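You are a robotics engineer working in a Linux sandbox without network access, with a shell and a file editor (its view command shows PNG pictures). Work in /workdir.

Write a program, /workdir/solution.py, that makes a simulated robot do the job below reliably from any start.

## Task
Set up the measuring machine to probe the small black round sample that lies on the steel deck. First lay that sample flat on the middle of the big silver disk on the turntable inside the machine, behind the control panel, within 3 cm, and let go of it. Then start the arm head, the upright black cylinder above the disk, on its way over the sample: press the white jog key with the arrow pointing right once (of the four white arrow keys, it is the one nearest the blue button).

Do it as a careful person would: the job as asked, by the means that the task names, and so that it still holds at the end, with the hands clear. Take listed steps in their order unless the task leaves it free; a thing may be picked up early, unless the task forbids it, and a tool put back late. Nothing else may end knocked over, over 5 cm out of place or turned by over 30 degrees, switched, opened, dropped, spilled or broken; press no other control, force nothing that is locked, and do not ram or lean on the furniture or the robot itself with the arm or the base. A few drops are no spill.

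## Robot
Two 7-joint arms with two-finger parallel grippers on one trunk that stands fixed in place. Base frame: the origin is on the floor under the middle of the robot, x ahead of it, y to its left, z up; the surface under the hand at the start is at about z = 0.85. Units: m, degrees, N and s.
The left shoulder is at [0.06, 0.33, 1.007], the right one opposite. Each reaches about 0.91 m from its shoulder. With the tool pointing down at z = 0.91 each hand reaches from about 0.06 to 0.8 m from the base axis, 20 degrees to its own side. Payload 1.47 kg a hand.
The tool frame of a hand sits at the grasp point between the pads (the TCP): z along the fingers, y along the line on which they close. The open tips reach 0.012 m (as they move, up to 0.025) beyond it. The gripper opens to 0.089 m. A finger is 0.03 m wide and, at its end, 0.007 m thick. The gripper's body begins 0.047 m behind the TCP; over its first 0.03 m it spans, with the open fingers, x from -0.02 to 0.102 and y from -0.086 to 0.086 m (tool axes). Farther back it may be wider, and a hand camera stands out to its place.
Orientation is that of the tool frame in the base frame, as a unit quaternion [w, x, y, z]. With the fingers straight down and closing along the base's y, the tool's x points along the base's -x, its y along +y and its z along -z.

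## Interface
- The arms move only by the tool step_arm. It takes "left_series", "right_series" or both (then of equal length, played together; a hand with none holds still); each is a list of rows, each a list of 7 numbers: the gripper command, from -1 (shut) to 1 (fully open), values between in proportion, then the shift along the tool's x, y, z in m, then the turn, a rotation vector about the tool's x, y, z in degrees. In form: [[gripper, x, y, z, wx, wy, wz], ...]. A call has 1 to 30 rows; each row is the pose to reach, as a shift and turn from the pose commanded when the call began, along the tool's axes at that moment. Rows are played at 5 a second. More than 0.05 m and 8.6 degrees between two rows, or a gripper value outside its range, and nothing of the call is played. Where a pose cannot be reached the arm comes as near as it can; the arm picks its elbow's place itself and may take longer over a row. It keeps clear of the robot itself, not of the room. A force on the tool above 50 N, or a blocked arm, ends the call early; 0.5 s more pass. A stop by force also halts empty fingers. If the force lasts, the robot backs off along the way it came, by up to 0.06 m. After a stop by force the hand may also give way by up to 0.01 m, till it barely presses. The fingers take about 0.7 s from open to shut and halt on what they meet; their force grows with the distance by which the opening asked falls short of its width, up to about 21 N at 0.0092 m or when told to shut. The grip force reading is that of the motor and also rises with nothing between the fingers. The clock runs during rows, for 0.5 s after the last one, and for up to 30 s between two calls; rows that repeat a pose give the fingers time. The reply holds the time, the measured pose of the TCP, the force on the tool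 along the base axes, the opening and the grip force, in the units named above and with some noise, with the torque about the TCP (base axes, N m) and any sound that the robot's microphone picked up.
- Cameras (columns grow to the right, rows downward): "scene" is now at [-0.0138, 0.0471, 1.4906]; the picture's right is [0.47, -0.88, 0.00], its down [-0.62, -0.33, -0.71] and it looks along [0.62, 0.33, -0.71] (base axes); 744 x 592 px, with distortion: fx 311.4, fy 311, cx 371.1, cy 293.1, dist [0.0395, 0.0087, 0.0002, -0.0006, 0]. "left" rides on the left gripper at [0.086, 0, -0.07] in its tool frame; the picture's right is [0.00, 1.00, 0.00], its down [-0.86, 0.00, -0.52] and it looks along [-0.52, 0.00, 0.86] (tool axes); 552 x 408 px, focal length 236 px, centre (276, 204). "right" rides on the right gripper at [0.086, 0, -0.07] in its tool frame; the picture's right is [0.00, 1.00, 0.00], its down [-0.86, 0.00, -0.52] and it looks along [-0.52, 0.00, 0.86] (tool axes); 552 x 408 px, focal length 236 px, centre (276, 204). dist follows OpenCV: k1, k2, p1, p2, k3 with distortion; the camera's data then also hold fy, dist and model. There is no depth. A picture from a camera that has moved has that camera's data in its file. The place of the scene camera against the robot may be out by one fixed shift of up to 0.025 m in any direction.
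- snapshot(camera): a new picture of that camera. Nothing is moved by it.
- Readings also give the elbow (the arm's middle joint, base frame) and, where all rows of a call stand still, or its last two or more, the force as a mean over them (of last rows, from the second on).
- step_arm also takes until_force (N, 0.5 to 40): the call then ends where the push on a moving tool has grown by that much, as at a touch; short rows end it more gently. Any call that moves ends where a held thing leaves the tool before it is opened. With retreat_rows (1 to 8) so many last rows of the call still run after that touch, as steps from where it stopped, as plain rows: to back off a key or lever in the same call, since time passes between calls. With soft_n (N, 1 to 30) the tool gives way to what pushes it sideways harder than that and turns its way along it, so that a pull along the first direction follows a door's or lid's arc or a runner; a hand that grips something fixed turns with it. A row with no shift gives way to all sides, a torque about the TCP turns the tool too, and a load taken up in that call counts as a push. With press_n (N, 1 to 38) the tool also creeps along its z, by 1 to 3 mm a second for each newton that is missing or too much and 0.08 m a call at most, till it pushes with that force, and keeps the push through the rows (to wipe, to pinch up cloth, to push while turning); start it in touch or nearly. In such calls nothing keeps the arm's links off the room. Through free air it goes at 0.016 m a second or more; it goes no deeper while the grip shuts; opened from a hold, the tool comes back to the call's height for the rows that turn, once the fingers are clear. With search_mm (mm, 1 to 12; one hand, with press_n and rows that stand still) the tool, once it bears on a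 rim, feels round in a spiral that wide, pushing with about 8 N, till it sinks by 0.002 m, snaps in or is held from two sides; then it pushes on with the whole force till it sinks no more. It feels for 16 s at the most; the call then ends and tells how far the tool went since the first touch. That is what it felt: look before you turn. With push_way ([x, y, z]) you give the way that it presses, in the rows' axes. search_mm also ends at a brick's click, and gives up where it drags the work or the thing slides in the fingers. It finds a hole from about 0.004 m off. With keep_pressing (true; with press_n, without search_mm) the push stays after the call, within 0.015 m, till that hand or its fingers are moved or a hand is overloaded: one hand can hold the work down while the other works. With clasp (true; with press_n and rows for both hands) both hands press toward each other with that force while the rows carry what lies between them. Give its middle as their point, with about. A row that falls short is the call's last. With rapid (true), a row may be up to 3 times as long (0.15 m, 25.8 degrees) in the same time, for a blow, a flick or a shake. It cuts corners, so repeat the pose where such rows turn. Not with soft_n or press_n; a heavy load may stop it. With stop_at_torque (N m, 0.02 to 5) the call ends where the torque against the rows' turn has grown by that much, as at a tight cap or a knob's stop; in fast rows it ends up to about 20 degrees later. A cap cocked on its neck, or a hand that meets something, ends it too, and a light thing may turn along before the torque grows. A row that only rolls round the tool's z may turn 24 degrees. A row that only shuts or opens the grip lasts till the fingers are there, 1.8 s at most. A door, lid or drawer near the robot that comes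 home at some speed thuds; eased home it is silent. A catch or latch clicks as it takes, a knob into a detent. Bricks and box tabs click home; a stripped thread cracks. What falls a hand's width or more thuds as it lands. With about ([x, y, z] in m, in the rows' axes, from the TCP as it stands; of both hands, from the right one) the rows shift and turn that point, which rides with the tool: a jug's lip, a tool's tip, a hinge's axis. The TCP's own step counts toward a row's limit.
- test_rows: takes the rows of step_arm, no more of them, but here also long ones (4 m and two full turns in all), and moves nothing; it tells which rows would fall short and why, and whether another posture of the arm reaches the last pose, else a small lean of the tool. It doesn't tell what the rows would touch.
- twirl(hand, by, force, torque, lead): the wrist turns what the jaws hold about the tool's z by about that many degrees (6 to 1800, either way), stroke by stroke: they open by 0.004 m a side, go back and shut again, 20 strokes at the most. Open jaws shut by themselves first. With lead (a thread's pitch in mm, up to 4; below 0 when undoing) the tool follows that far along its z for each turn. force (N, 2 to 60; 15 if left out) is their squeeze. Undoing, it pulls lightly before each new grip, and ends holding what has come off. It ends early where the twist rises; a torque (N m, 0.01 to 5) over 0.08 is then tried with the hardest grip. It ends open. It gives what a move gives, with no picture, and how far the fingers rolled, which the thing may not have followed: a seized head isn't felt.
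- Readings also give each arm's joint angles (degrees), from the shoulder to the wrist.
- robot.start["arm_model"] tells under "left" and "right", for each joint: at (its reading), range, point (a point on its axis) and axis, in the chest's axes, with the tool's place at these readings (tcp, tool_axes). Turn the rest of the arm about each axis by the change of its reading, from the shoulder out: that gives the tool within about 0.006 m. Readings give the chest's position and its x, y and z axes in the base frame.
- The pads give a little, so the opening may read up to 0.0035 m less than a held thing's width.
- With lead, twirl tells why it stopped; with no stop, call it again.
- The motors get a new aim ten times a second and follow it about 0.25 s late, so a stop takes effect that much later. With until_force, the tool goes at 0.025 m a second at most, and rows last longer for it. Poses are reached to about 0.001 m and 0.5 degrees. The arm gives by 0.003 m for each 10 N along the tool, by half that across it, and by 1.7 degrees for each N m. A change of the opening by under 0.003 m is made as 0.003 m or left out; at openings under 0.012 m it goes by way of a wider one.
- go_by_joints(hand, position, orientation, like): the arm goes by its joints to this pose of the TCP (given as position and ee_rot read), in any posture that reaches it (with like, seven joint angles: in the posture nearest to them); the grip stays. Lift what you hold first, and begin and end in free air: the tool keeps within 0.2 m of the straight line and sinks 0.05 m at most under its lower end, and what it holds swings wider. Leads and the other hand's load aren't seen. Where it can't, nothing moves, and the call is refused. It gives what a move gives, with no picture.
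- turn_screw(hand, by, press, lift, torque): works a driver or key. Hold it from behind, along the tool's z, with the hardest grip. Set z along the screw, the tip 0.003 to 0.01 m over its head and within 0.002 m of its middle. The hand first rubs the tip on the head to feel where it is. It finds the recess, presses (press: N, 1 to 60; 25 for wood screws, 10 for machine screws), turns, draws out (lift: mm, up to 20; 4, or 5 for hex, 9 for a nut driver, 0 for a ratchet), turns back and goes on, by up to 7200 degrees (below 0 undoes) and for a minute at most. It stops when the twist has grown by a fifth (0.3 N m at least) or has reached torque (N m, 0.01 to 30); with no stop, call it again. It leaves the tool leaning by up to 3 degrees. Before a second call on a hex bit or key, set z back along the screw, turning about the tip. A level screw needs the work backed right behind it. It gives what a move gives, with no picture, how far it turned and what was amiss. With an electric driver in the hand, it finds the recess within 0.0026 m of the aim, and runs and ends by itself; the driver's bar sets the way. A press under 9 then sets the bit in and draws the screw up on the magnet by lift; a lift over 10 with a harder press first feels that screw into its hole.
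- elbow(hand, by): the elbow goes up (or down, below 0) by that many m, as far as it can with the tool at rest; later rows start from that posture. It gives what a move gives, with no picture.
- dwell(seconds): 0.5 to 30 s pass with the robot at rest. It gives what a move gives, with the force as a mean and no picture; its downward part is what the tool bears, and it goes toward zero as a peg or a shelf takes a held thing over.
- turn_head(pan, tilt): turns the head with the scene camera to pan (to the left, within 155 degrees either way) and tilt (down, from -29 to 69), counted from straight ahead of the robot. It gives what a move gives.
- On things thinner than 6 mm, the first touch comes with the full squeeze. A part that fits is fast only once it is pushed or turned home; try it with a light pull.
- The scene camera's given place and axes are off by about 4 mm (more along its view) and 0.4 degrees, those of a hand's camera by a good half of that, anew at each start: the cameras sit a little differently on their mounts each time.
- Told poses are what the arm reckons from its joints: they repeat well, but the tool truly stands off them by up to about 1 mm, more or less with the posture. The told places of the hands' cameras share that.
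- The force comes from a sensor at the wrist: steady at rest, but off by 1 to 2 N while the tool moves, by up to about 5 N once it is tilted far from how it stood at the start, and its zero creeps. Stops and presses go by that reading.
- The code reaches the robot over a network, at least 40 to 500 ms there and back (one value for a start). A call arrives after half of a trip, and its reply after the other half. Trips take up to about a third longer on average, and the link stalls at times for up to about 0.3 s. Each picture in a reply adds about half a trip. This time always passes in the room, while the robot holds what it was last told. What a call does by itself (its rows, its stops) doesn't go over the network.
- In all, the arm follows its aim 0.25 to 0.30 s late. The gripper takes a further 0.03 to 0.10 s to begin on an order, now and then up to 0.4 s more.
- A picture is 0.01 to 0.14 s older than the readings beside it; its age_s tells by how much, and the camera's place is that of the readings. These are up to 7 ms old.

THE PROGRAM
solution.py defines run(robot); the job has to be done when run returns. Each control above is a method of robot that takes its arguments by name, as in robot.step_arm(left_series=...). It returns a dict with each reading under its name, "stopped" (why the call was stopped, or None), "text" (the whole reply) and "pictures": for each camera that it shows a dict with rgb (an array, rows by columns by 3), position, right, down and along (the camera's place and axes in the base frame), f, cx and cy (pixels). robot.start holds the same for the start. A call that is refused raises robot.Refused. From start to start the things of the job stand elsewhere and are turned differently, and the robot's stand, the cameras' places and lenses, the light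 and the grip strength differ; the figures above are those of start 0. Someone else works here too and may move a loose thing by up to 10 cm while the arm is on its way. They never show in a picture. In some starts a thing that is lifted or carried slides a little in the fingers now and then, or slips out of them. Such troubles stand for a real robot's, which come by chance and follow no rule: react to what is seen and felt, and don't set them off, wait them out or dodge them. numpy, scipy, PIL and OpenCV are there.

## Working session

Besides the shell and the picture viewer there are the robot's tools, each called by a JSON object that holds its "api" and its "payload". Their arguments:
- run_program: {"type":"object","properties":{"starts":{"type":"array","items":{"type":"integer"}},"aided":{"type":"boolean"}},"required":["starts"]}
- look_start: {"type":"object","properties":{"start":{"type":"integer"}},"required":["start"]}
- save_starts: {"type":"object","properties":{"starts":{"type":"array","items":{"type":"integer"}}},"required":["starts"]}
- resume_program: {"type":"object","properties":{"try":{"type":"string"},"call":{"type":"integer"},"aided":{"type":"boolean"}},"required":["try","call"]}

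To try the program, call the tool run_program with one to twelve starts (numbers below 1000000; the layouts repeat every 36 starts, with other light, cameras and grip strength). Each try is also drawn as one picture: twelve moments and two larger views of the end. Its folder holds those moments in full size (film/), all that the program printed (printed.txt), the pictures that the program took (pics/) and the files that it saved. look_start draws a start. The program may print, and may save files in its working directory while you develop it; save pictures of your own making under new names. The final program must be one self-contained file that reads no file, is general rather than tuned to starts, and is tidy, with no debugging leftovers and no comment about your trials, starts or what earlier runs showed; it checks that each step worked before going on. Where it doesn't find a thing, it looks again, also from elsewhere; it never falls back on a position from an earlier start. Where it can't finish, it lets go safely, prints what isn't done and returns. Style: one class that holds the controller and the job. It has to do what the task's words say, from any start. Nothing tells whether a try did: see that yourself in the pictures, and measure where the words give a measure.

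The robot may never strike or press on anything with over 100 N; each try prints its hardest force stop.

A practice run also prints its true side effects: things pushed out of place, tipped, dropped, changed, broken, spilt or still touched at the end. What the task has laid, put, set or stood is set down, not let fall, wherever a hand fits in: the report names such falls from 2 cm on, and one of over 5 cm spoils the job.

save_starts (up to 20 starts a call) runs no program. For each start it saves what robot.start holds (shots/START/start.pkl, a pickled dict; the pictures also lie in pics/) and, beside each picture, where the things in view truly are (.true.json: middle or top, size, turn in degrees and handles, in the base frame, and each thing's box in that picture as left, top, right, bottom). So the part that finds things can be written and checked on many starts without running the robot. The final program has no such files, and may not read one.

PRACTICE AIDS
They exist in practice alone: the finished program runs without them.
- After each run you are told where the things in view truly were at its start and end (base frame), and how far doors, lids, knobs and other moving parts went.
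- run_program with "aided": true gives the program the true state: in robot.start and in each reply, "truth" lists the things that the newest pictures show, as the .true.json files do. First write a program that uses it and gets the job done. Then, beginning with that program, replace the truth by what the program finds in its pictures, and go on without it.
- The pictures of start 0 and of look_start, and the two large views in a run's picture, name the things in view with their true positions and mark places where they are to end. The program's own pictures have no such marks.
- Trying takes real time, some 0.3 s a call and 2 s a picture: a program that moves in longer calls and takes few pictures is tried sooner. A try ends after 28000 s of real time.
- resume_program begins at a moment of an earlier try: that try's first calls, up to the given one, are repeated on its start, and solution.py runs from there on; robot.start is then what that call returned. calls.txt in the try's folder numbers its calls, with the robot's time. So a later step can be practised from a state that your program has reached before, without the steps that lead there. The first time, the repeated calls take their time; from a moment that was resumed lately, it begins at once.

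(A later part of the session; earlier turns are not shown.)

View /tmp/b1.png

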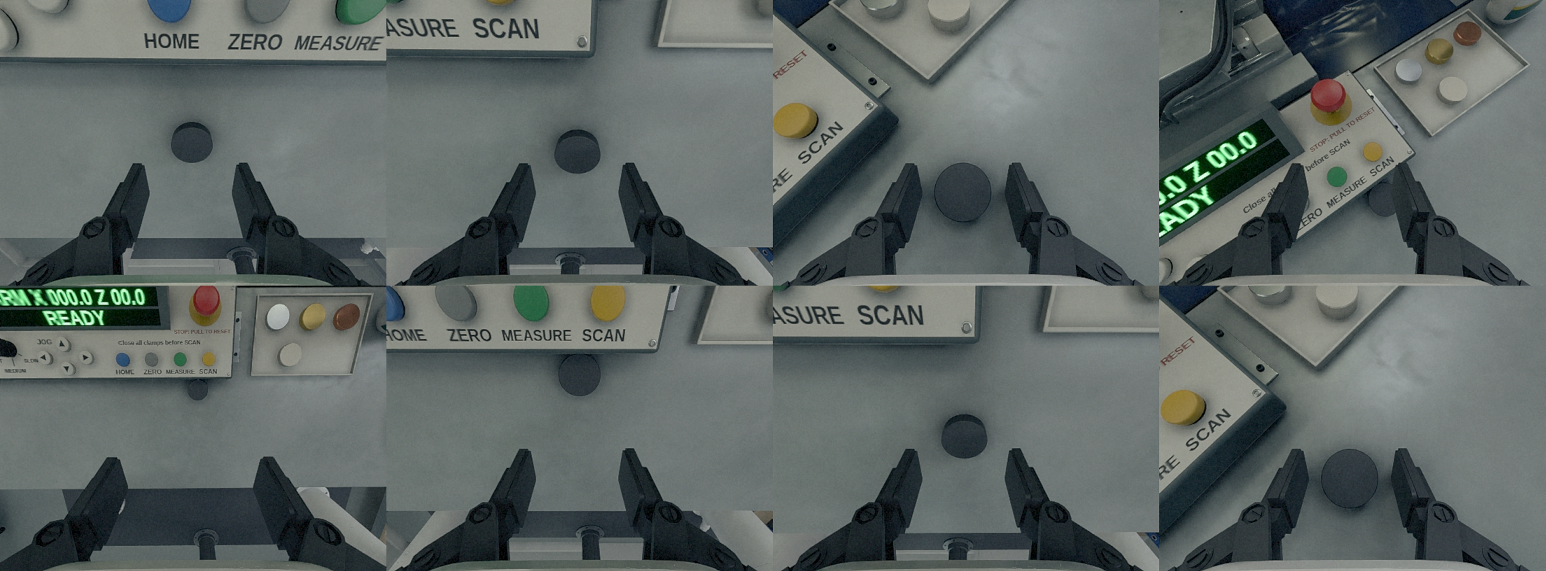

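View /tmp/b2.png

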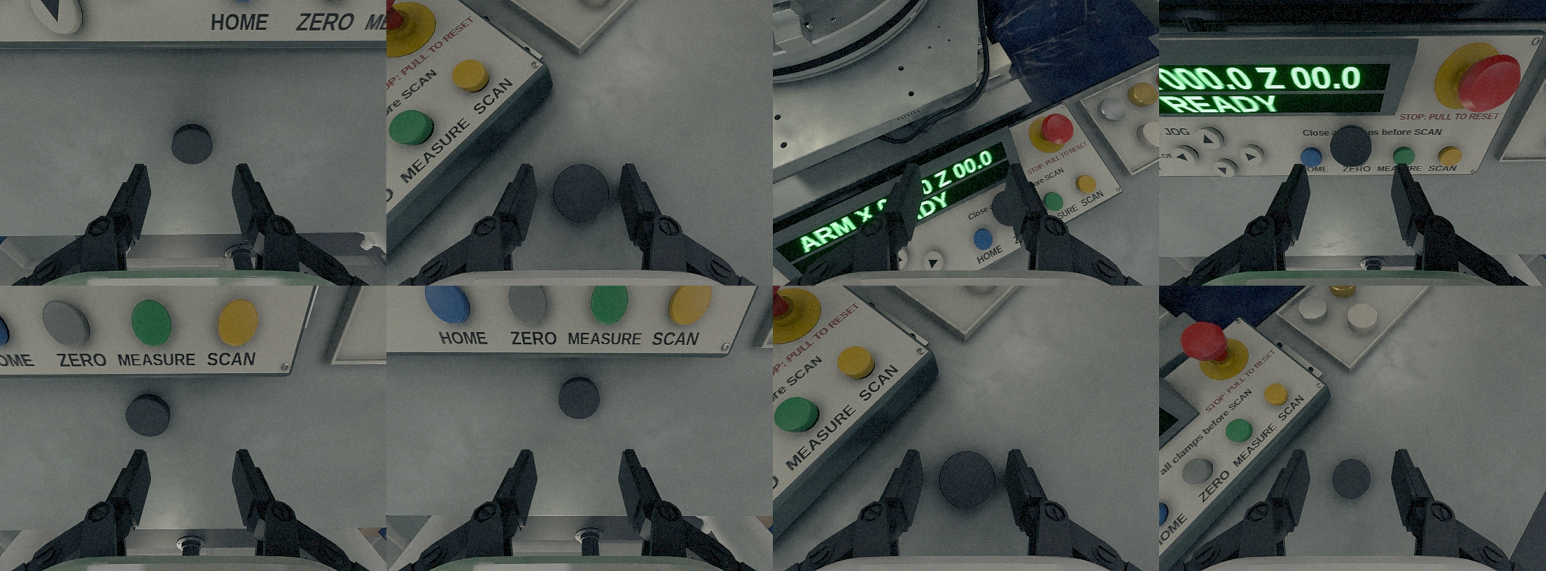

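View /tmp/b3.png

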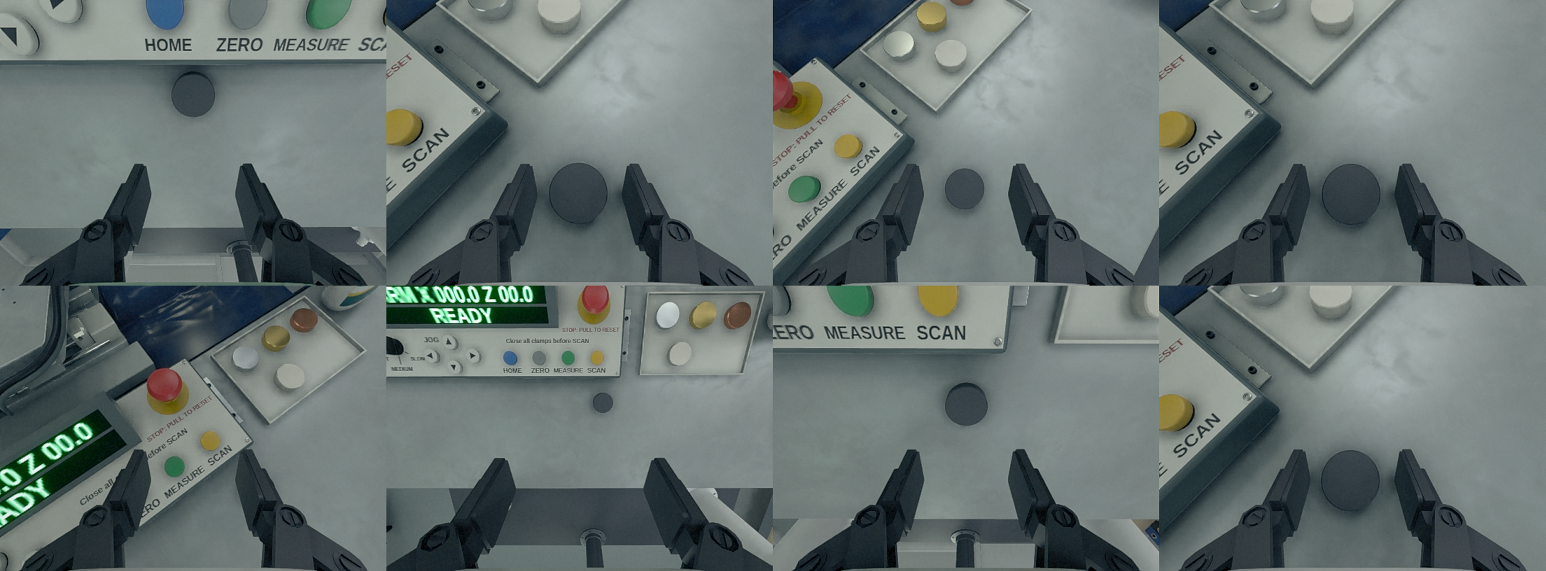

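View /tmp/b4.png

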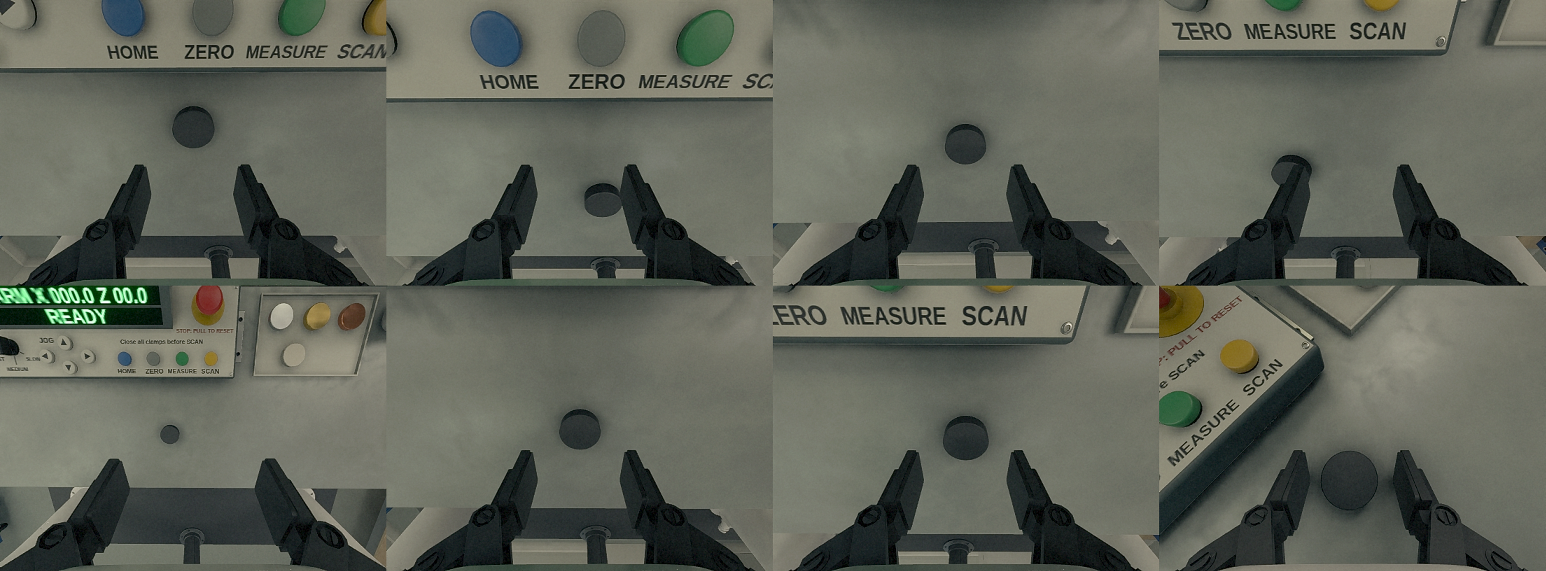

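View /tmp/b5.png

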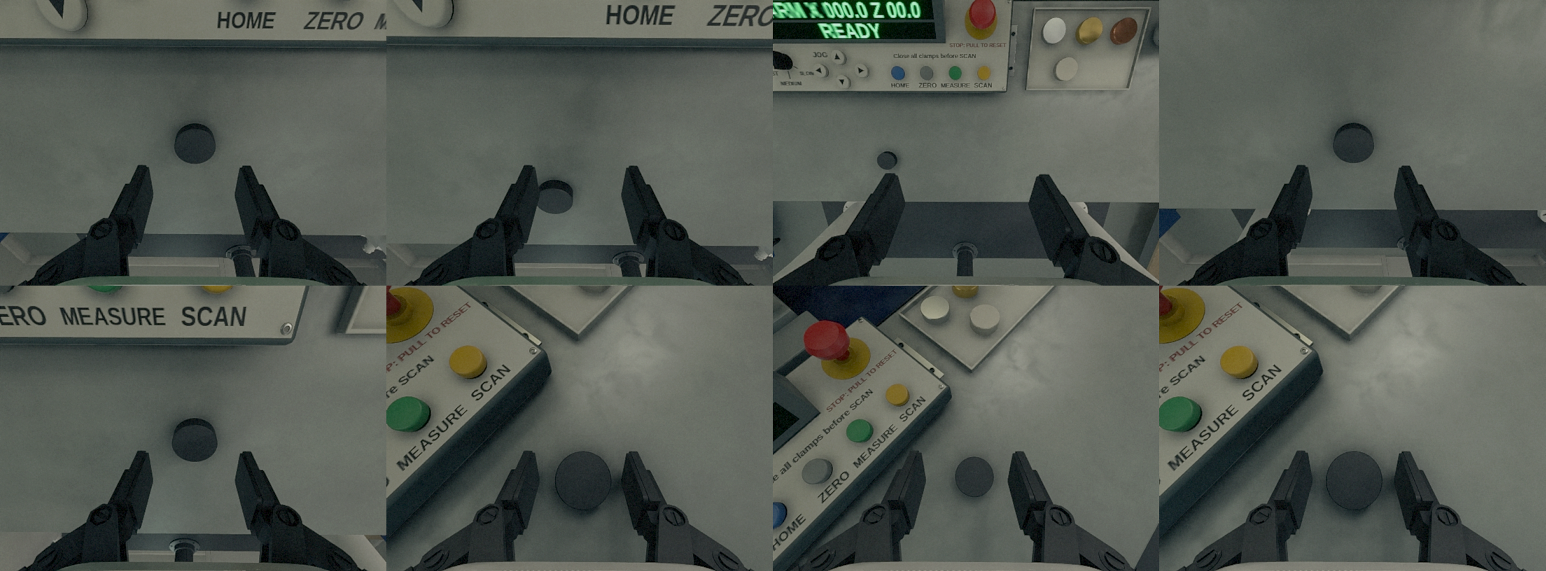

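View /tmp/b6.png

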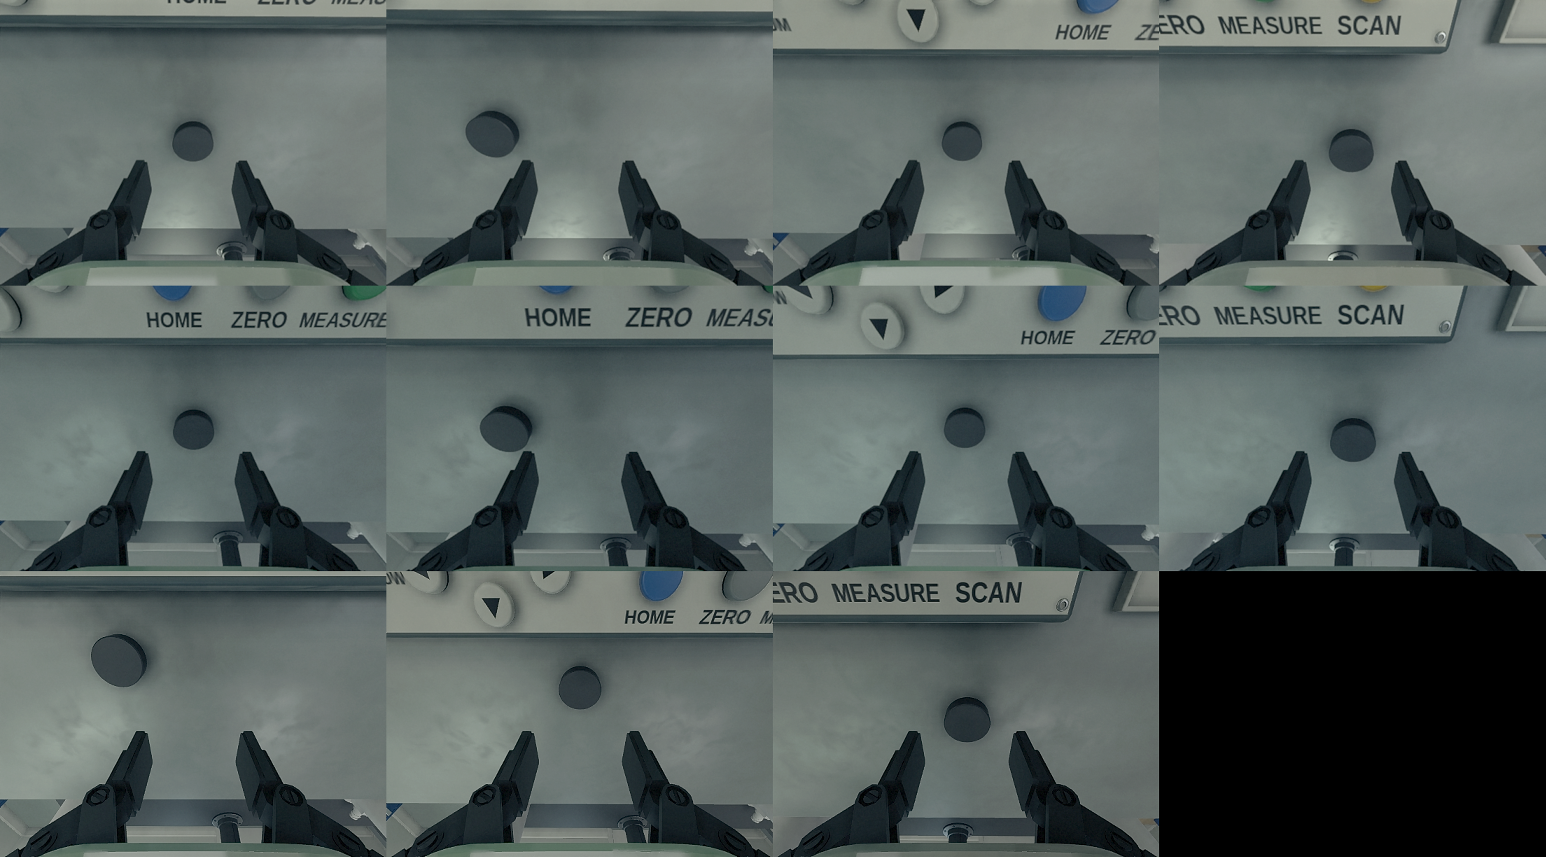

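{"api": "run_program", "payload": {"starts": [72036,144002,216004,288006,324008,432010,540012,612014,684016,756020,828022,936024]}}

```text
start 72036: the program ran to its end; ended at 94 s after 54 calls; force stops 0; side effects: none; picture: runs/024_start72036/film.png
truly, at the start (base frame, m): graphite sample middle [0.409, 0.065, 0.857], turned 125.0 degrees; middle of the circular disk top [0.9, 0.182, 0.998], turned -90.0 degrees; jog right key middle [0.472, 0.178, 0.885], slid to -0.0 (shut 0.0, open 0.002); scan key middle [0.468, -0.035, 0.885], slid to -0.0 (shut 0.0, open 0.002); speed dial middle [0.487, 0.312, 0.89], turned to 60.0 degrees (shut 0.0, open 120.0); jog left key middle [0.472, 0.25, 0.885], slid to -0.0 (shut 0.0, open 0.002); jog down key middle [0.454, 0.214, 0.885], slid to -0.0 (shut 0.0, open 0.002); measure key middle [0.468, 0.015, 0.885], slid to -0.0 (shut 0.0, open 0.002); emergency stop middle [0.547, -0.028, 0.905], slid to -0.0 (shut 0.0, open 0.006); jog up key middle [0.493, 0.214, 0.885], slid to -0.0 (shut 0.0, open 0.002); axis dial middle [0.487, 0.408, 0.89], turned to 0.0 degrees (shut 0.0, open 120.0); zero key middle [0.468, 0.065, 0.885], slid to -0.0 (shut 0.0, open 0.002); spray bottle trigger middle [0.54, -0.353, 1.075], turned to -0.0 degrees (shut 0.0, open 20.0); alumina sample middle [0.477, -0.189, 0.859], turned -90.0 degrees; home key middle [0.468, 0.115, 0.885], slid to -0.0 (shut 0.0, open 0.002); steel sample middle [0.539, -0.158, 0.858], turned -90.0 degrees
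truly, at the end (base frame, m): graphite sample middle [0.901, 0.181, 1.005], turned 165.0 degrees; middle of the circular disk top [0.9, 0.182, 0.998], turned -90.0 degrees; jog right key middle [0.472, 0.178, 0.885], slid to -0.0 (shut 0.0, open 0.002); jog down key middle [0.454, 0.214, 0.885], slid to -0.0 (shut 0.0, open 0.002); jog left key middle [0.472, 0.25, 0.885], slid to -0.0 (shut 0.0, open 0.002); jog up key middle [0.493, 0.214, 0.885], slid to -0.0 (shut 0.0, open 0.002); speed dial middle [0.487, 0.312, 0.89], turned to 60.0 degrees (shut 0.0, open 120.0); home key middle [0.468, 0.115, 0.885], slid to -0.0 (shut 0.0, open 0.002); zero key middle [0.468, 0.065, 0.885], slid to -0.0 (shut 0.0, open 0.002); spray bottle trigger middle [0.54, -0.353, 1.075], turned to -0.0 degrees (shut 0.0, open 20.0); axis dial middle [0.487, 0.408, 0.89], turned to 0.0 degrees (shut 0.0, open 120.0); measure key middle [0.468, 0.015, 0.885], slid to -0.0 (shut 0.0, open 0.002); mains switch middle [0.557, 0.405, 0.89], turned to 90.0 degrees (shut 0.0, open 90.0); scan key middle [0.468, -0.035, 0.885], slid to -0.0 (shut 0.0, open 0.002); emergency stop middle [0.547, -0.028, 0.905], slid to -0.0 (shut 0.0, open 0.006); front disk clamp middle [0.738, 0.189, 1.002], turned to 0.0 degrees (shut 0.0, open 90.0)
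truly, parts that move: jog right key slides from 0 (shut) to 2 (open) mm: -0 at the start, -0 to -0 on the way, -0 at the end; scan key slides from 0 (shut) to 2 (open) mm: -0 at the start, -0 to -0 on the way, -0 at the end; speed dial turns from 0 (shut) to 120 (open) degrees: 60 at the start, 60 to 60 on the way, 60 at the end; jog left key slides from 0 (shut) to 2 (open) mm: -0 at the start, -0 to -0 on the way, -0 at the end; jog down key slides from 0 (shut) to 2 (open) mm: -0 at the start, -0 to -0 on the way, -0 at the end; measure key slides from 0 (shut) to 2 (open) mm: -0 at the start, -0 to -0 on the way, -0 at the end; emergency stop slides from 0 (shut) to 6 (open) mm: -0 at the start, -0 to -0 on the way, -0 at the end; jog up key slides from 0 (shut) to 2 (open) mm: -0 at the start, -0 to -0 on the way, -0 at the end

start 144002: the program ran to its end; ended at 93 s after 66 calls; force stops 0; side effects: none; picture: runs/024_start144002/film.png
truly, at the start (base frame, m): graphite sample middle [0.338, 0.156, 0.857], turned 14.0 degrees; middle of the circular disk top [0.9, 0.182, 0.998], turned -90.0 degrees; jog right key middle [0.472, 0.178, 0.885], slid to -0.0 (shut 0.0, open 0.002); speed dial middle [0.487, 0.312, 0.89], turned to 60.0 degrees (shut 0.0, open 120.0); scan key middle [0.468, -0.035, 0.885], slid to -0.0 (shut 0.0, open 0.002); jog left key middle [0.472, 0.25, 0.885], slid to -0.0 (shut 0.0, open 0.002); jog down key middle [0.454, 0.214, 0.885], slid to -0.0 (shut 0.0, open 0.002); measure key middle [0.468, 0.015, 0.885], slid to -0.0 (shut 0.0, open 0.002); emergency stop middle [0.547, -0.028, 0.905], slid to -0.0 (shut 0.0, open 0.006); axis dial middle [0.487, 0.408, 0.89], turned to 0.0 degrees (shut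 0.0, open 120.0); jog up key middle [0.493, 0.214, 0.885], slid to -0.0 (shut 0.0, open 0.002); zero key middle [0.468, 0.065, 0.885], slid to -0.0 (shut 0.0, open 0.002); home key middle [0.468, 0.115, 0.885], slid to -0.0 (shut 0.0, open 0.002); mains switch middle [0.557, 0.405, 0.89], turned to 90.0 degrees (shut 0.0, open 90.0); spray bottle trigger middle [0.54, -0.353, 1.075], turned to -0.0 degrees (shut 0.0, open 20.0); alumina sample middle [0.477, -0.189, 0.859], turned -90.0 degrees
truly, at the end (base frame, m): graphite sample middle [0.902, 0.179, 1.005], turned 54.0 degrees; middle of the circular disk top [0.9, 0.182, 0.998], turned -90.0 degrees; jog right key middle [0.472, 0.178, 0.885], slid to -0.0 (shut 0.0, open 0.002); jog down key middle [0.454, 0.214, 0.885], slid to -0.0 (shut 0.0, open 0.002); jog left key middle [0.472, 0.25, 0.885], slid to -0.0 (shut 0.0, open 0.002); jog up key middle [0.493, 0.214, 0.885], slid to -0.0 (shut 0.0, open 0.002); speed dial middle [0.487, 0.312, 0.89], turned to 60.0 degrees (shut 0.0, open 120.0); home key middle [0.468, 0.115, 0.885], slid to -0.0 (shut 0.0, open 0.002); zero key middle [0.468, 0.065, 0.885], slid to -0.0 (shut 0.0, open 0.002); spray bottle trigger middle [0.54, -0.353, 1.075], turned to -0.0 degrees (shut 0.0, open 20.0); axis dial middle [0.487, 0.408, 0.89], turned to 0.0 degrees (shut 0.0, open 120.0); measure key middle [0.468, 0.015, 0.885], slid to -0.0 (shut 0.0, open 0.002); mains switch middle [0.557, 0.405, 0.89], turned to 90.0 degrees (shut 0.0, open 90.0); scan key middle [0.468, -0.035, 0.885], slid to -0.0 (shut 0.0, open 0.002); emergency stop middle [0.547, -0.028, 0.905], slid to -0.0 (shut 0.0, open 0.006); front disk clamp middle [0.738, 0.189, 1.002], turned to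 0.0 degrees (shut 0.0, open 90.0)
truly, parts that move: jog right key slides from 0 (shut) to 2 (open) mm: -0 at the start, -0 to -0 on the way, -0 at the end; speed dial turns from 0 (shut) to 120 (open) degrees: 60 at the start, 60 to 60 on the way, 60 at the end; scan key slides from 0 (shut) to 2 (open) mm: -0 at the start, -0 to -0 on the way, -0 at the end; jog left key slides from 0 (shut) to 2 (open) mm: -0 at the start, -0 to -0 on the way, -0 at the end; jog down key slides from 0 (shut) to 2 (open) mm: -0 at the start, -0 to -0 on the way, -0 at the end; measure key slides from 0 (shut) to 2 (open) mm: -0 at the start, -0 to -0 on the way, -0 at the end; emergency stop slides from 0 (shut) to 6 (open) mm: -0 at the start, -0 to -0 on the way, -0 at the end; axis dial turns from 0 (shut) to 120 (open) degrees: 0 at the start, 0 to 0 on the way, 0 at the end

start 216004: the program ran to its end; ended at 106 s after 68 calls; force stops 0; side effects: none; picture: runs/024_start216004/film.png
truly, at the start (base frame, m): graphite sample middle [0.35, 0.14, 0.857], turned -19.0 degrees; middle of the circular disk top [0.9, 0.182, 0.998], turned -90.0 degrees; jog right key middle [0.472, 0.178, 0.885], slid to -0.0 (shut 0.0, open 0.002); scan key middle [0.468, -0.035, 0.885], slid to -0.0 (shut 0.0, open 0.002); measure key middle [0.468, 0.015, 0.885], slid to -0.0 (shut 0.0, open 0.002); emergency stop middle [0.547, -0.028, 0.905], slid to -0.0 (shut 0.0, open 0.006); zero key middle [0.468, 0.065, 0.885], slid to -0.0 (shut 0.0, open 0.002); spray bottle trigger middle [0.54, -0.353, 1.075], turned to -0.0 degrees (shut 0.0, open 20.0); jog down key middle [0.454, 0.214, 0.885], slid to -0.0 (shut 0.0, open 0.002); home key middle [0.468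, 0.115, 0.885], slid to -0.0 (shut 0.0, open 0.002); jog left key middle [0.472, 0.25, 0.885], slid to -0.0 (shut 0.0, open 0.002); alumina sample middle [0.477, -0.189, 0.859], turned -90.0 degrees; speed dial middle [0.487, 0.312, 0.89], turned to 60.0 degrees (shut 0.0, open 120.0); jog up key middle [0.493, 0.214, 0.885], slid to -0.0 (shut 0.0, open 0.002); steel sample middle [0.539, -0.158, 0.858], turned -90.0 degrees; sample tray middle [0.508, -0.22, 0.854], turned -90.0 degrees
truly, at the end (base frame, m): graphite sample middle [0.902, 0.18, 1.005], turned 17.0 degrees; middle of the circular disk top [0.9, 0.182, 0.998], turned -90.0 degrees; jog right key middle [0.472, 0.178, 0.885], slid to -0.0 (shut 0.0, open 0.002); jog down key middle [0.454, 0.214, 0.885], slid to -0.0 (shut 0.0, open 0.002); jog left key middle [0.472, 0.25, 0.885], slid to -0.0 (shut 0.0, open 0.002); jog up key middle [0.493, 0.214, 0.885], slid to -0.0 (shut 0.0, open 0.002); speed dial middle [0.487, 0.312, 0.89], turned to 60.0 degrees (shut 0.0, open 120.0); home key middle [0.468, 0.115, 0.885], slid to -0.0 (shut 0.0, open 0.002); zero key middle [0.468, 0.065, 0.885], slid to -0.0 (shut 0.0, open 0.002); spray bottle trigger middle [0.54, -0.353, 1.075], turned to -0.0 degrees (shut 0.0, open 20.0); axis dial middle [0.487, 0.408, 0.89], turned to 0.0 degrees (shut 0.0, open 120.0); measure key middle [0.468, 0.015, 0.885], slid to -0.0 (shut 0.0, open 0.002); mains switch middle [0.557, 0.405, 0.89], turned to 90.0 degrees (shut 0.0, open 90.0); scan key middle [0.468, -0.035, 0.885], slid to -0.0 (shut 0.0, open 0.002); emergency stop middle [0.547, -0.028, 0.905], slid to -0.0 (shut 0.0, open 0.006); front disk clamp middle [0.738, 0.189, 1.002], turned to 0.0 degrees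 (shut 0.0, open 90.0)
truly, parts that move: jog right key slides from 0 (shut) to 2 (open) mm: -0 at the start, -0 to -0 on the way, -0 at the end; scan key slides from 0 (shut) to 2 (open) mm: -0 at the start, -0 to -0 on the way, -0 at the end; measure key slides from 0 (shut) to 2 (open) mm: -0 at the start, -0 to -0 on the way, -0 at the end; emergency stop slides from 0 (shut) to 6 (open) mm: -0 at the start, -0 to -0 on the way, -0 at the end; zero key slides from 0 (shut) to 2 (open) mm: -0 at the start, -0 to -0 on the way, -0 at the end; spray bottle trigger turns from 0 (shut) to 20 (open) degrees: -0 at the start, -0 to -0 on the way, -0 at the end; jog down key slides from 0 (shut) to 2 (open) mm: -0 at the start, -0 to -0 on the way, -0 at the end; home key slides from 0 (shut) to 2 (open) mm: -0 at the start, -0 to -0 on the way, -0 at the end

start 288006: the program ran to its end; ended at 90 s after 54 calls; force stops 0; side effects: none; picture: runs/024_start288006/film.png
truly, at the start (base frame, m): graphite sample middle [0.341, 0.102, 0.857], turned -133.0 degrees; middle of the circular disk top [0.9, 0.182, 0.998], turned -90.0 degrees; jog right key middle [0.472, 0.178, 0.885], slid to -0.0 (shut 0.0, open 0.002); scan key middle [0.468, -0.035, 0.885], slid to -0.0 (shut 0.0, open 0.002); measure key middle [0.468, 0.015, 0.885], slid to -0.0 (shut 0.0, open 0.002); zero key middle [0.468, 0.065, 0.885], slid to -0.0 (shut 0.0, open 0.002); emergency stop middle [0.547, -0.028, 0.905], slid to -0.0 (shut 0.0, open 0.006); home key middle [0.468, 0.115, 0.885], slid to -0.0 (shut 0.0, open 0.002); alumina sample middle [0.477, -0.189, 0.859], turned -90.0 degrees; steel sample middle [0.539, -0.158, 0.858], turned -90.0 degrees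; jog down key middle [0.454, 0.214, 0.885], slid to -0.0 (shut 0.0, open 0.002); jog up key middle [0.493, 0.214, 0.885], slid to -0.0 (shut 0.0, open 0.002); sample tray middle [0.508, -0.22, 0.854], turned -90.0 degrees; jog left key middle [0.472, 0.25, 0.885], slid to -0.0 (shut 0.0, open 0.002); brass sample middle [0.539, -0.22, 0.859], turned -90.0 degrees; speed dial middle [0.487, 0.312, 0.89], turned to 60.0 degrees (shut 0.0, open 120.0)
truly, at the end (base frame, m): graphite sample middle [0.9, 0.179, 1.005], turned -93.0 degrees; middle of the circular disk top [0.9, 0.182, 0.998], turned -90.0 degrees; jog right key middle [0.472, 0.178, 0.885], slid to -0.0 (shut 0.0, open 0.002); jog down key middle [0.454, 0.214, 0.885], slid to -0.0 (shut 0.0, open 0.002); jog left key middle [0.472, 0.25, 0.885], slid to -0.0 (shut 0.0, open 0.002); jog up key middle [0.493, 0.214, 0.885], slid to -0.0 (shut 0.0, open 0.002); speed dial middle [0.487, 0.312, 0.89], turned to 60.0 degrees (shut 0.0, open 120.0); home key middle [0.468, 0.115, 0.885], slid to -0.0 (shut 0.0, open 0.002); zero key middle [0.468, 0.065, 0.885], slid to -0.0 (shut 0.0, open 0.002); spray bottle trigger middle [0.54, -0.353, 1.075], turned to -0.0 degrees (shut 0.0, open 20.0); axis dial middle [0.487, 0.408, 0.89], turned to 0.0 degrees (shut 0.0, open 120.0); measure key middle [0.468, 0.015, 0.885], slid to -0.0 (shut 0.0, open 0.002); mains switch middle [0.557, 0.405, 0.89], turned to 90.0 degrees (shut 0.0, open 90.0); scan key middle [0.468, -0.035, 0.885], slid to -0.0 (shut 0.0, open 0.002); emergency stop middle [0.547, -0.028, 0.905], slid to -0.0 (shut 0.0, open 0.006); front disk clamp middle [0.738, 0.189, 1.002], turned to 0.0 degrees (shut 0.0, open 90.0)
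truly, parts that move: jog right key slides from 0 (shut) to 2 (open) mm: -0 at the start, -0 to -0 on the way, -0 at the end; scan key slides from 0 (shut) to 2 (open) mm: -0 at the start, -0 to -0 on the way, -0 at the end; measure key slides from 0 (shut) to 2 (open) mm: -0 at the start, -0 to -0 on the way, -0 at the end; zero key slides from 0 (shut) to 2 (open) mm: -0 at the start, -0 to -0 on the way, -0 at the end; emergency stop slides from 0 (shut) to 6 (open) mm: -0 at the start, -0 to -0 on the way, -0 at the end; home key slides from 0 (shut) to 2 (open) mm: -0 at the start, -0 to -0 on the way, -0 at the end; jog down key slides from 0 (shut) to 2 (open) mm: -0 at the start, -0 to -0 on the way, -0 at the end; jog up key slides from 0 (shut) to 2 (open) mm: -0 at the start, -0 to -0 on the way, -0 at the end

start 324008: the program ran to its end; ended at 124 s after 70 calls; force stops 0; side effects: none; picture: runs/024_start324008/film.png
truly, at the start (base frame, m): graphite sample middle [0.378, 0.078, 0.857], turned -6.0 degrees; middle of the circular disk top [0.9, 0.182, 0.998], turned -90.0 degrees; jog right key middle [0.472, 0.178, 0.885], slid to -0.0 (shut 0.0, open 0.002); scan key middle [0.468, -0.035, 0.885], slid to -0.0 (shut 0.0, open 0.002); measure key middle [0.468, 0.015, 0.885], slid to -0.0 (shut 0.0, open 0.002); zero key middle [0.468, 0.065, 0.885], slid to -0.0 (shut 0.0, open 0.002); emergency stop middle [0.547, -0.028, 0.905], slid to -0.0 (shut 0.0, open 0.006); home key middle [0.468, 0.115, 0.885], slid to -0.0 (shut 0.0, open 0.002); jog down key middle [0.454, 0.214, 0.885], slid to -0.0 (shut 0.0, open 0.002); alumina sample middle [0.477, -0.189, 0.859], turned -90.0 degrees; jog left key middle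 [0.472, 0.25, 0.885], slid to -0.0 (shut 0.0, open 0.002); speed dial middle [0.487, 0.312, 0.89], turned to 60.0 degrees (shut 0.0, open 120.0); jog up key middle [0.493, 0.214, 0.885], slid to -0.0 (shut 0.0, open 0.002); steel sample middle [0.539, -0.158, 0.858], turned -90.0 degrees; spray bottle trigger middle [0.54, -0.353, 1.075], turned to -0.0 degrees (shut 0.0, open 20.0); axis dial middle [0.487, 0.408, 0.89], turned to 0.0 degrees (shut 0.0, open 120.0)
truly, at the end (base frame, m): graphite sample middle [0.901, 0.18, 1.005], turned 35.0 degrees; middle of the circular disk top [0.9, 0.182, 0.998], turned -90.0 degrees; jog right key middle [0.472, 0.178, 0.885], slid to -0.0 (shut 0.0, open 0.002); jog down key middle [0.454, 0.214, 0.885], slid to -0.0 (shut 0.0, open 0.002); jog left key middle [0.472, 0.25, 0.885], slid to -0.0 (shut 0.0, open 0.002); jog up key middle [0.493, 0.214, 0.885], slid to -0.0 (shut 0.0, open 0.002); home key middle [0.468, 0.115, 0.885], slid to -0.0 (shut 0.0, open 0.002); speed dial middle [0.487, 0.312, 0.89], turned to 60.0 degrees (shut 0.0, open 120.0); zero key middle [0.468, 0.065, 0.885], slid to -0.0 (shut 0.0, open 0.002); spray bottle trigger middle [0.54, -0.353, 1.075], turned to -0.0 degrees (shut 0.0, open 20.0); axis dial middle [0.487, 0.408, 0.89], turned to 0.0 degrees (shut 0.0, open 120.0); measure key middle [0.468, 0.015, 0.885], slid to -0.0 (shut 0.0, open 0.002); mains switch middle [0.557, 0.405, 0.89], turned to 90.0 degrees (shut 0.0, open 90.0); scan key middle [0.468, -0.035, 0.885], slid to -0.0 (shut 0.0, open 0.002); emergency stop middle [0.547, -0.028, 0.905], slid to -0.0 (shut 0.0, open 0.006); front disk clamp middle [0.738, 0.189, 1.002], turned to 0.0 degrees (shut 0.0, open 90.0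)
truly, parts that move: jog right key slides from 0 (shut) to 2 (open) mm: -0 at the start, -0 to -0 on the way, -0 at the end; scan key slides from 0 (shut) to 2 (open) mm: -0 at the start, -0 to -0 on the way, -0 at the end; measure key slides from 0 (shut) to 2 (open) mm: -0 at the start, -0 to -0 on the way, -0 at the end; zero key slides from 0 (shut) to 2 (open) mm: -0 at the start, -0 to -0 on the way, -0 at the end; emergency stop slides from 0 (shut) to 6 (open) mm: -0 at the start, -0 to -0 on the way, -0 at the end; home key slides from 0 (shut) to 2 (open) mm: -0 at the start, -0 to -0 on the way, -0 at the end; jog down key slides from 0 (shut) to 2 (open) mm: -0 at the start, -0 to -0 on the way, -0 at the end; jog left key slides from 0 (shut) to 2 (open) mm: -0 at the start, -0 to -0 on the way, -0 at the end

start 432010: the program ran to its end; ended at 91 s after 55 calls; force stops 0; side effects: none; picture: runs/024_start432010/film.png
truly, at the start (base frame, m): graphite sample middle [0.349, 0.212, 0.857], turned -68.0 degrees; middle of the circular disk top [0.9, 0.232, 0.998], turned -90.0 degrees; jog right key middle [0.472, 0.228, 0.885], slid to -0.0 (shut 0.0, open 0.002); scan key middle [0.468, 0.015, 0.885], slid to -0.0 (shut 0.0, open 0.002); measure key middle [0.468, 0.065, 0.885], slid to -0.0 (shut 0.0, open 0.002); zero key middle [0.468, 0.115, 0.885], slid to -0.0 (shut 0.0, open 0.002); emergency stop middle [0.547, 0.022, 0.905], slid to -0.0 (shut 0.0, open 0.006); jog down key middle [0.454, 0.264, 0.885], slid to -0.0 (shut 0.0, open 0.002); home key middle [0.468, 0.165, 0.885], slid to -0.0 (shut 0.0, open 0.002); jog left key middle [0.472, 0.3, 0.885], slid to -0.0 (shut 0.0, open 0.002); spray bottle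 trigger middle [0.54, -0.303, 1.075], turned to -0.0 degrees (shut 0.0, open 20.0); alumina sample middle [0.477, -0.139, 0.859], turned -90.0 degrees; jog up key middle [0.493, 0.264, 0.885], slid to -0.0 (shut 0.0, open 0.002); speed dial middle [0.487, 0.362, 0.89], turned to 60.0 degrees (shut 0.0, open 120.0); steel sample middle [0.539, -0.108, 0.858], turned -90.0 degrees; sample tray middle [0.508, -0.17, 0.854], turned -90.0 degrees
truly, at the end (base frame, m): graphite sample middle [0.907, 0.232, 1.005], turned -24.0 degrees; middle of the circular disk top [0.9, 0.232, 0.998], turned -90.0 degrees; jog right key middle [0.472, 0.228, 0.885], slid to -0.0 (shut 0.0, open 0.002); jog down key middle [0.454, 0.264, 0.885], slid to -0.0 (shut 0.0, open 0.002); home key middle [0.468, 0.165, 0.885], slid to -0.0 (shut 0.0, open 0.002); jog left key middle [0.472, 0.3, 0.885], slid to -0.0 (shut 0.0, open 0.002); jog up key middle [0.493, 0.264, 0.885], slid to -0.0 (shut 0.0, open 0.002); zero key middle [0.468, 0.115, 0.885], slid to -0.0 (shut 0.0, open 0.002); speed dial middle [0.487, 0.362, 0.89], turned to 60.0 degrees (shut 0.0, open 120.0); measure key middle [0.468, 0.065, 0.885], slid to -0.0 (shut 0.0, open 0.002); spray bottle trigger middle [0.54, -0.303, 1.075], turned to -0.0 degrees (shut 0.0, open 20.0); scan key middle [0.468, 0.015, 0.885], slid to -0.0 (shut 0.0, open 0.002); emergency stop middle [0.547, 0.022, 0.905], slid to -0.0 (shut 0.0, open 0.006); axis dial middle [0.487, 0.458, 0.89], turned to 0.0 degrees (shut 0.0, open 120.0); mains switch middle [0.557, 0.455, 0.89], turned to 90.0 degrees (shut 0.0, open 90.0); front disk clamp middle [0.738, 0.239, 1.002], turned to 0.0 degrees (shut 0.0, open 90.0)
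truly, parts that move: jog right key slides from 0 (shut) to 2 (open) mm: -0 at the start, -0 to -0 on the way, -0 at the end; scan key slides from 0 (shut) to 2 (open) mm: -0 at the start, -0 to -0 on the way, -0 at the end; measure key slides from 0 (shut) to 2 (open) mm: -0 at the start, -0 to -0 on the way, -0 at the end; zero key slides from 0 (shut) to 2 (open) mm: -0 at the start, -0 to -0 on the way, -0 at the end; emergency stop slides from 0 (shut) to 6 (open) mm: -0 at the start, -0 to -0 on the way, -0 at the end; jog down key slides from 0 (shut) to 2 (open) mm: -0 at the start, -0 to -0 on the way, -0 at the end; home key slides from 0 (shut) to 2 (open) mm: -0 at the start, -0 to -0 on the way, -0 at the end; jog left key slides from 0 (shut) to 2 (open) mm: -0 at the start, -0 to -0 on the way, -0 at the end

start 540012: the program ran to its end; ended at 92 s after 55 calls; force stops 0; side effects: none; picture: runs/024_start540012/film.png
truly, at the start (base frame, m): graphite sample middle [0.379, 0.099, 0.857], turned 167.0 degrees; middle of the circular disk top [0.9, 0.182, 0.998], turned -90.0 degrees; jog right key middle [0.472, 0.178, 0.885], slid to -0.0 (shut 0.0, open 0.002); scan key middle [0.468, -0.035, 0.885], slid to -0.0 (shut 0.0, open 0.002); measure key middle [0.468, 0.015, 0.885], slid to -0.0 (shut 0.0, open 0.002); emergency stop middle [0.547, -0.028, 0.905], slid to -0.0 (shut 0.0, open 0.006); zero key middle [0.468, 0.065, 0.885], slid to -0.0 (shut 0.0, open 0.002); home key middle [0.468, 0.115, 0.885], slid to -0.0 (shut 0.0, open 0.002); alumina sample middle [0.477, -0.189, 0.859], turned -90.0 degrees; spray bottle trigger middle [0.54, -0.353, 1.075], turned to -0.0 degrees (shut 0.0, open 20.0);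 steel sample middle [0.539, -0.158, 0.858], turned -90.0 degrees; sample tray middle [0.508, -0.22, 0.854], turned -90.0 degrees; jog down key middle [0.454, 0.214, 0.885], slid to -0.0 (shut 0.0, open 0.002); brass sample middle [0.539, -0.22, 0.859], turned -90.0 degrees; jog left key middle [0.472, 0.25, 0.885], slid to -0.0 (shut 0.0, open 0.002); jog up key middle [0.493, 0.214, 0.885], slid to -0.0 (shut 0.0, open 0.002)
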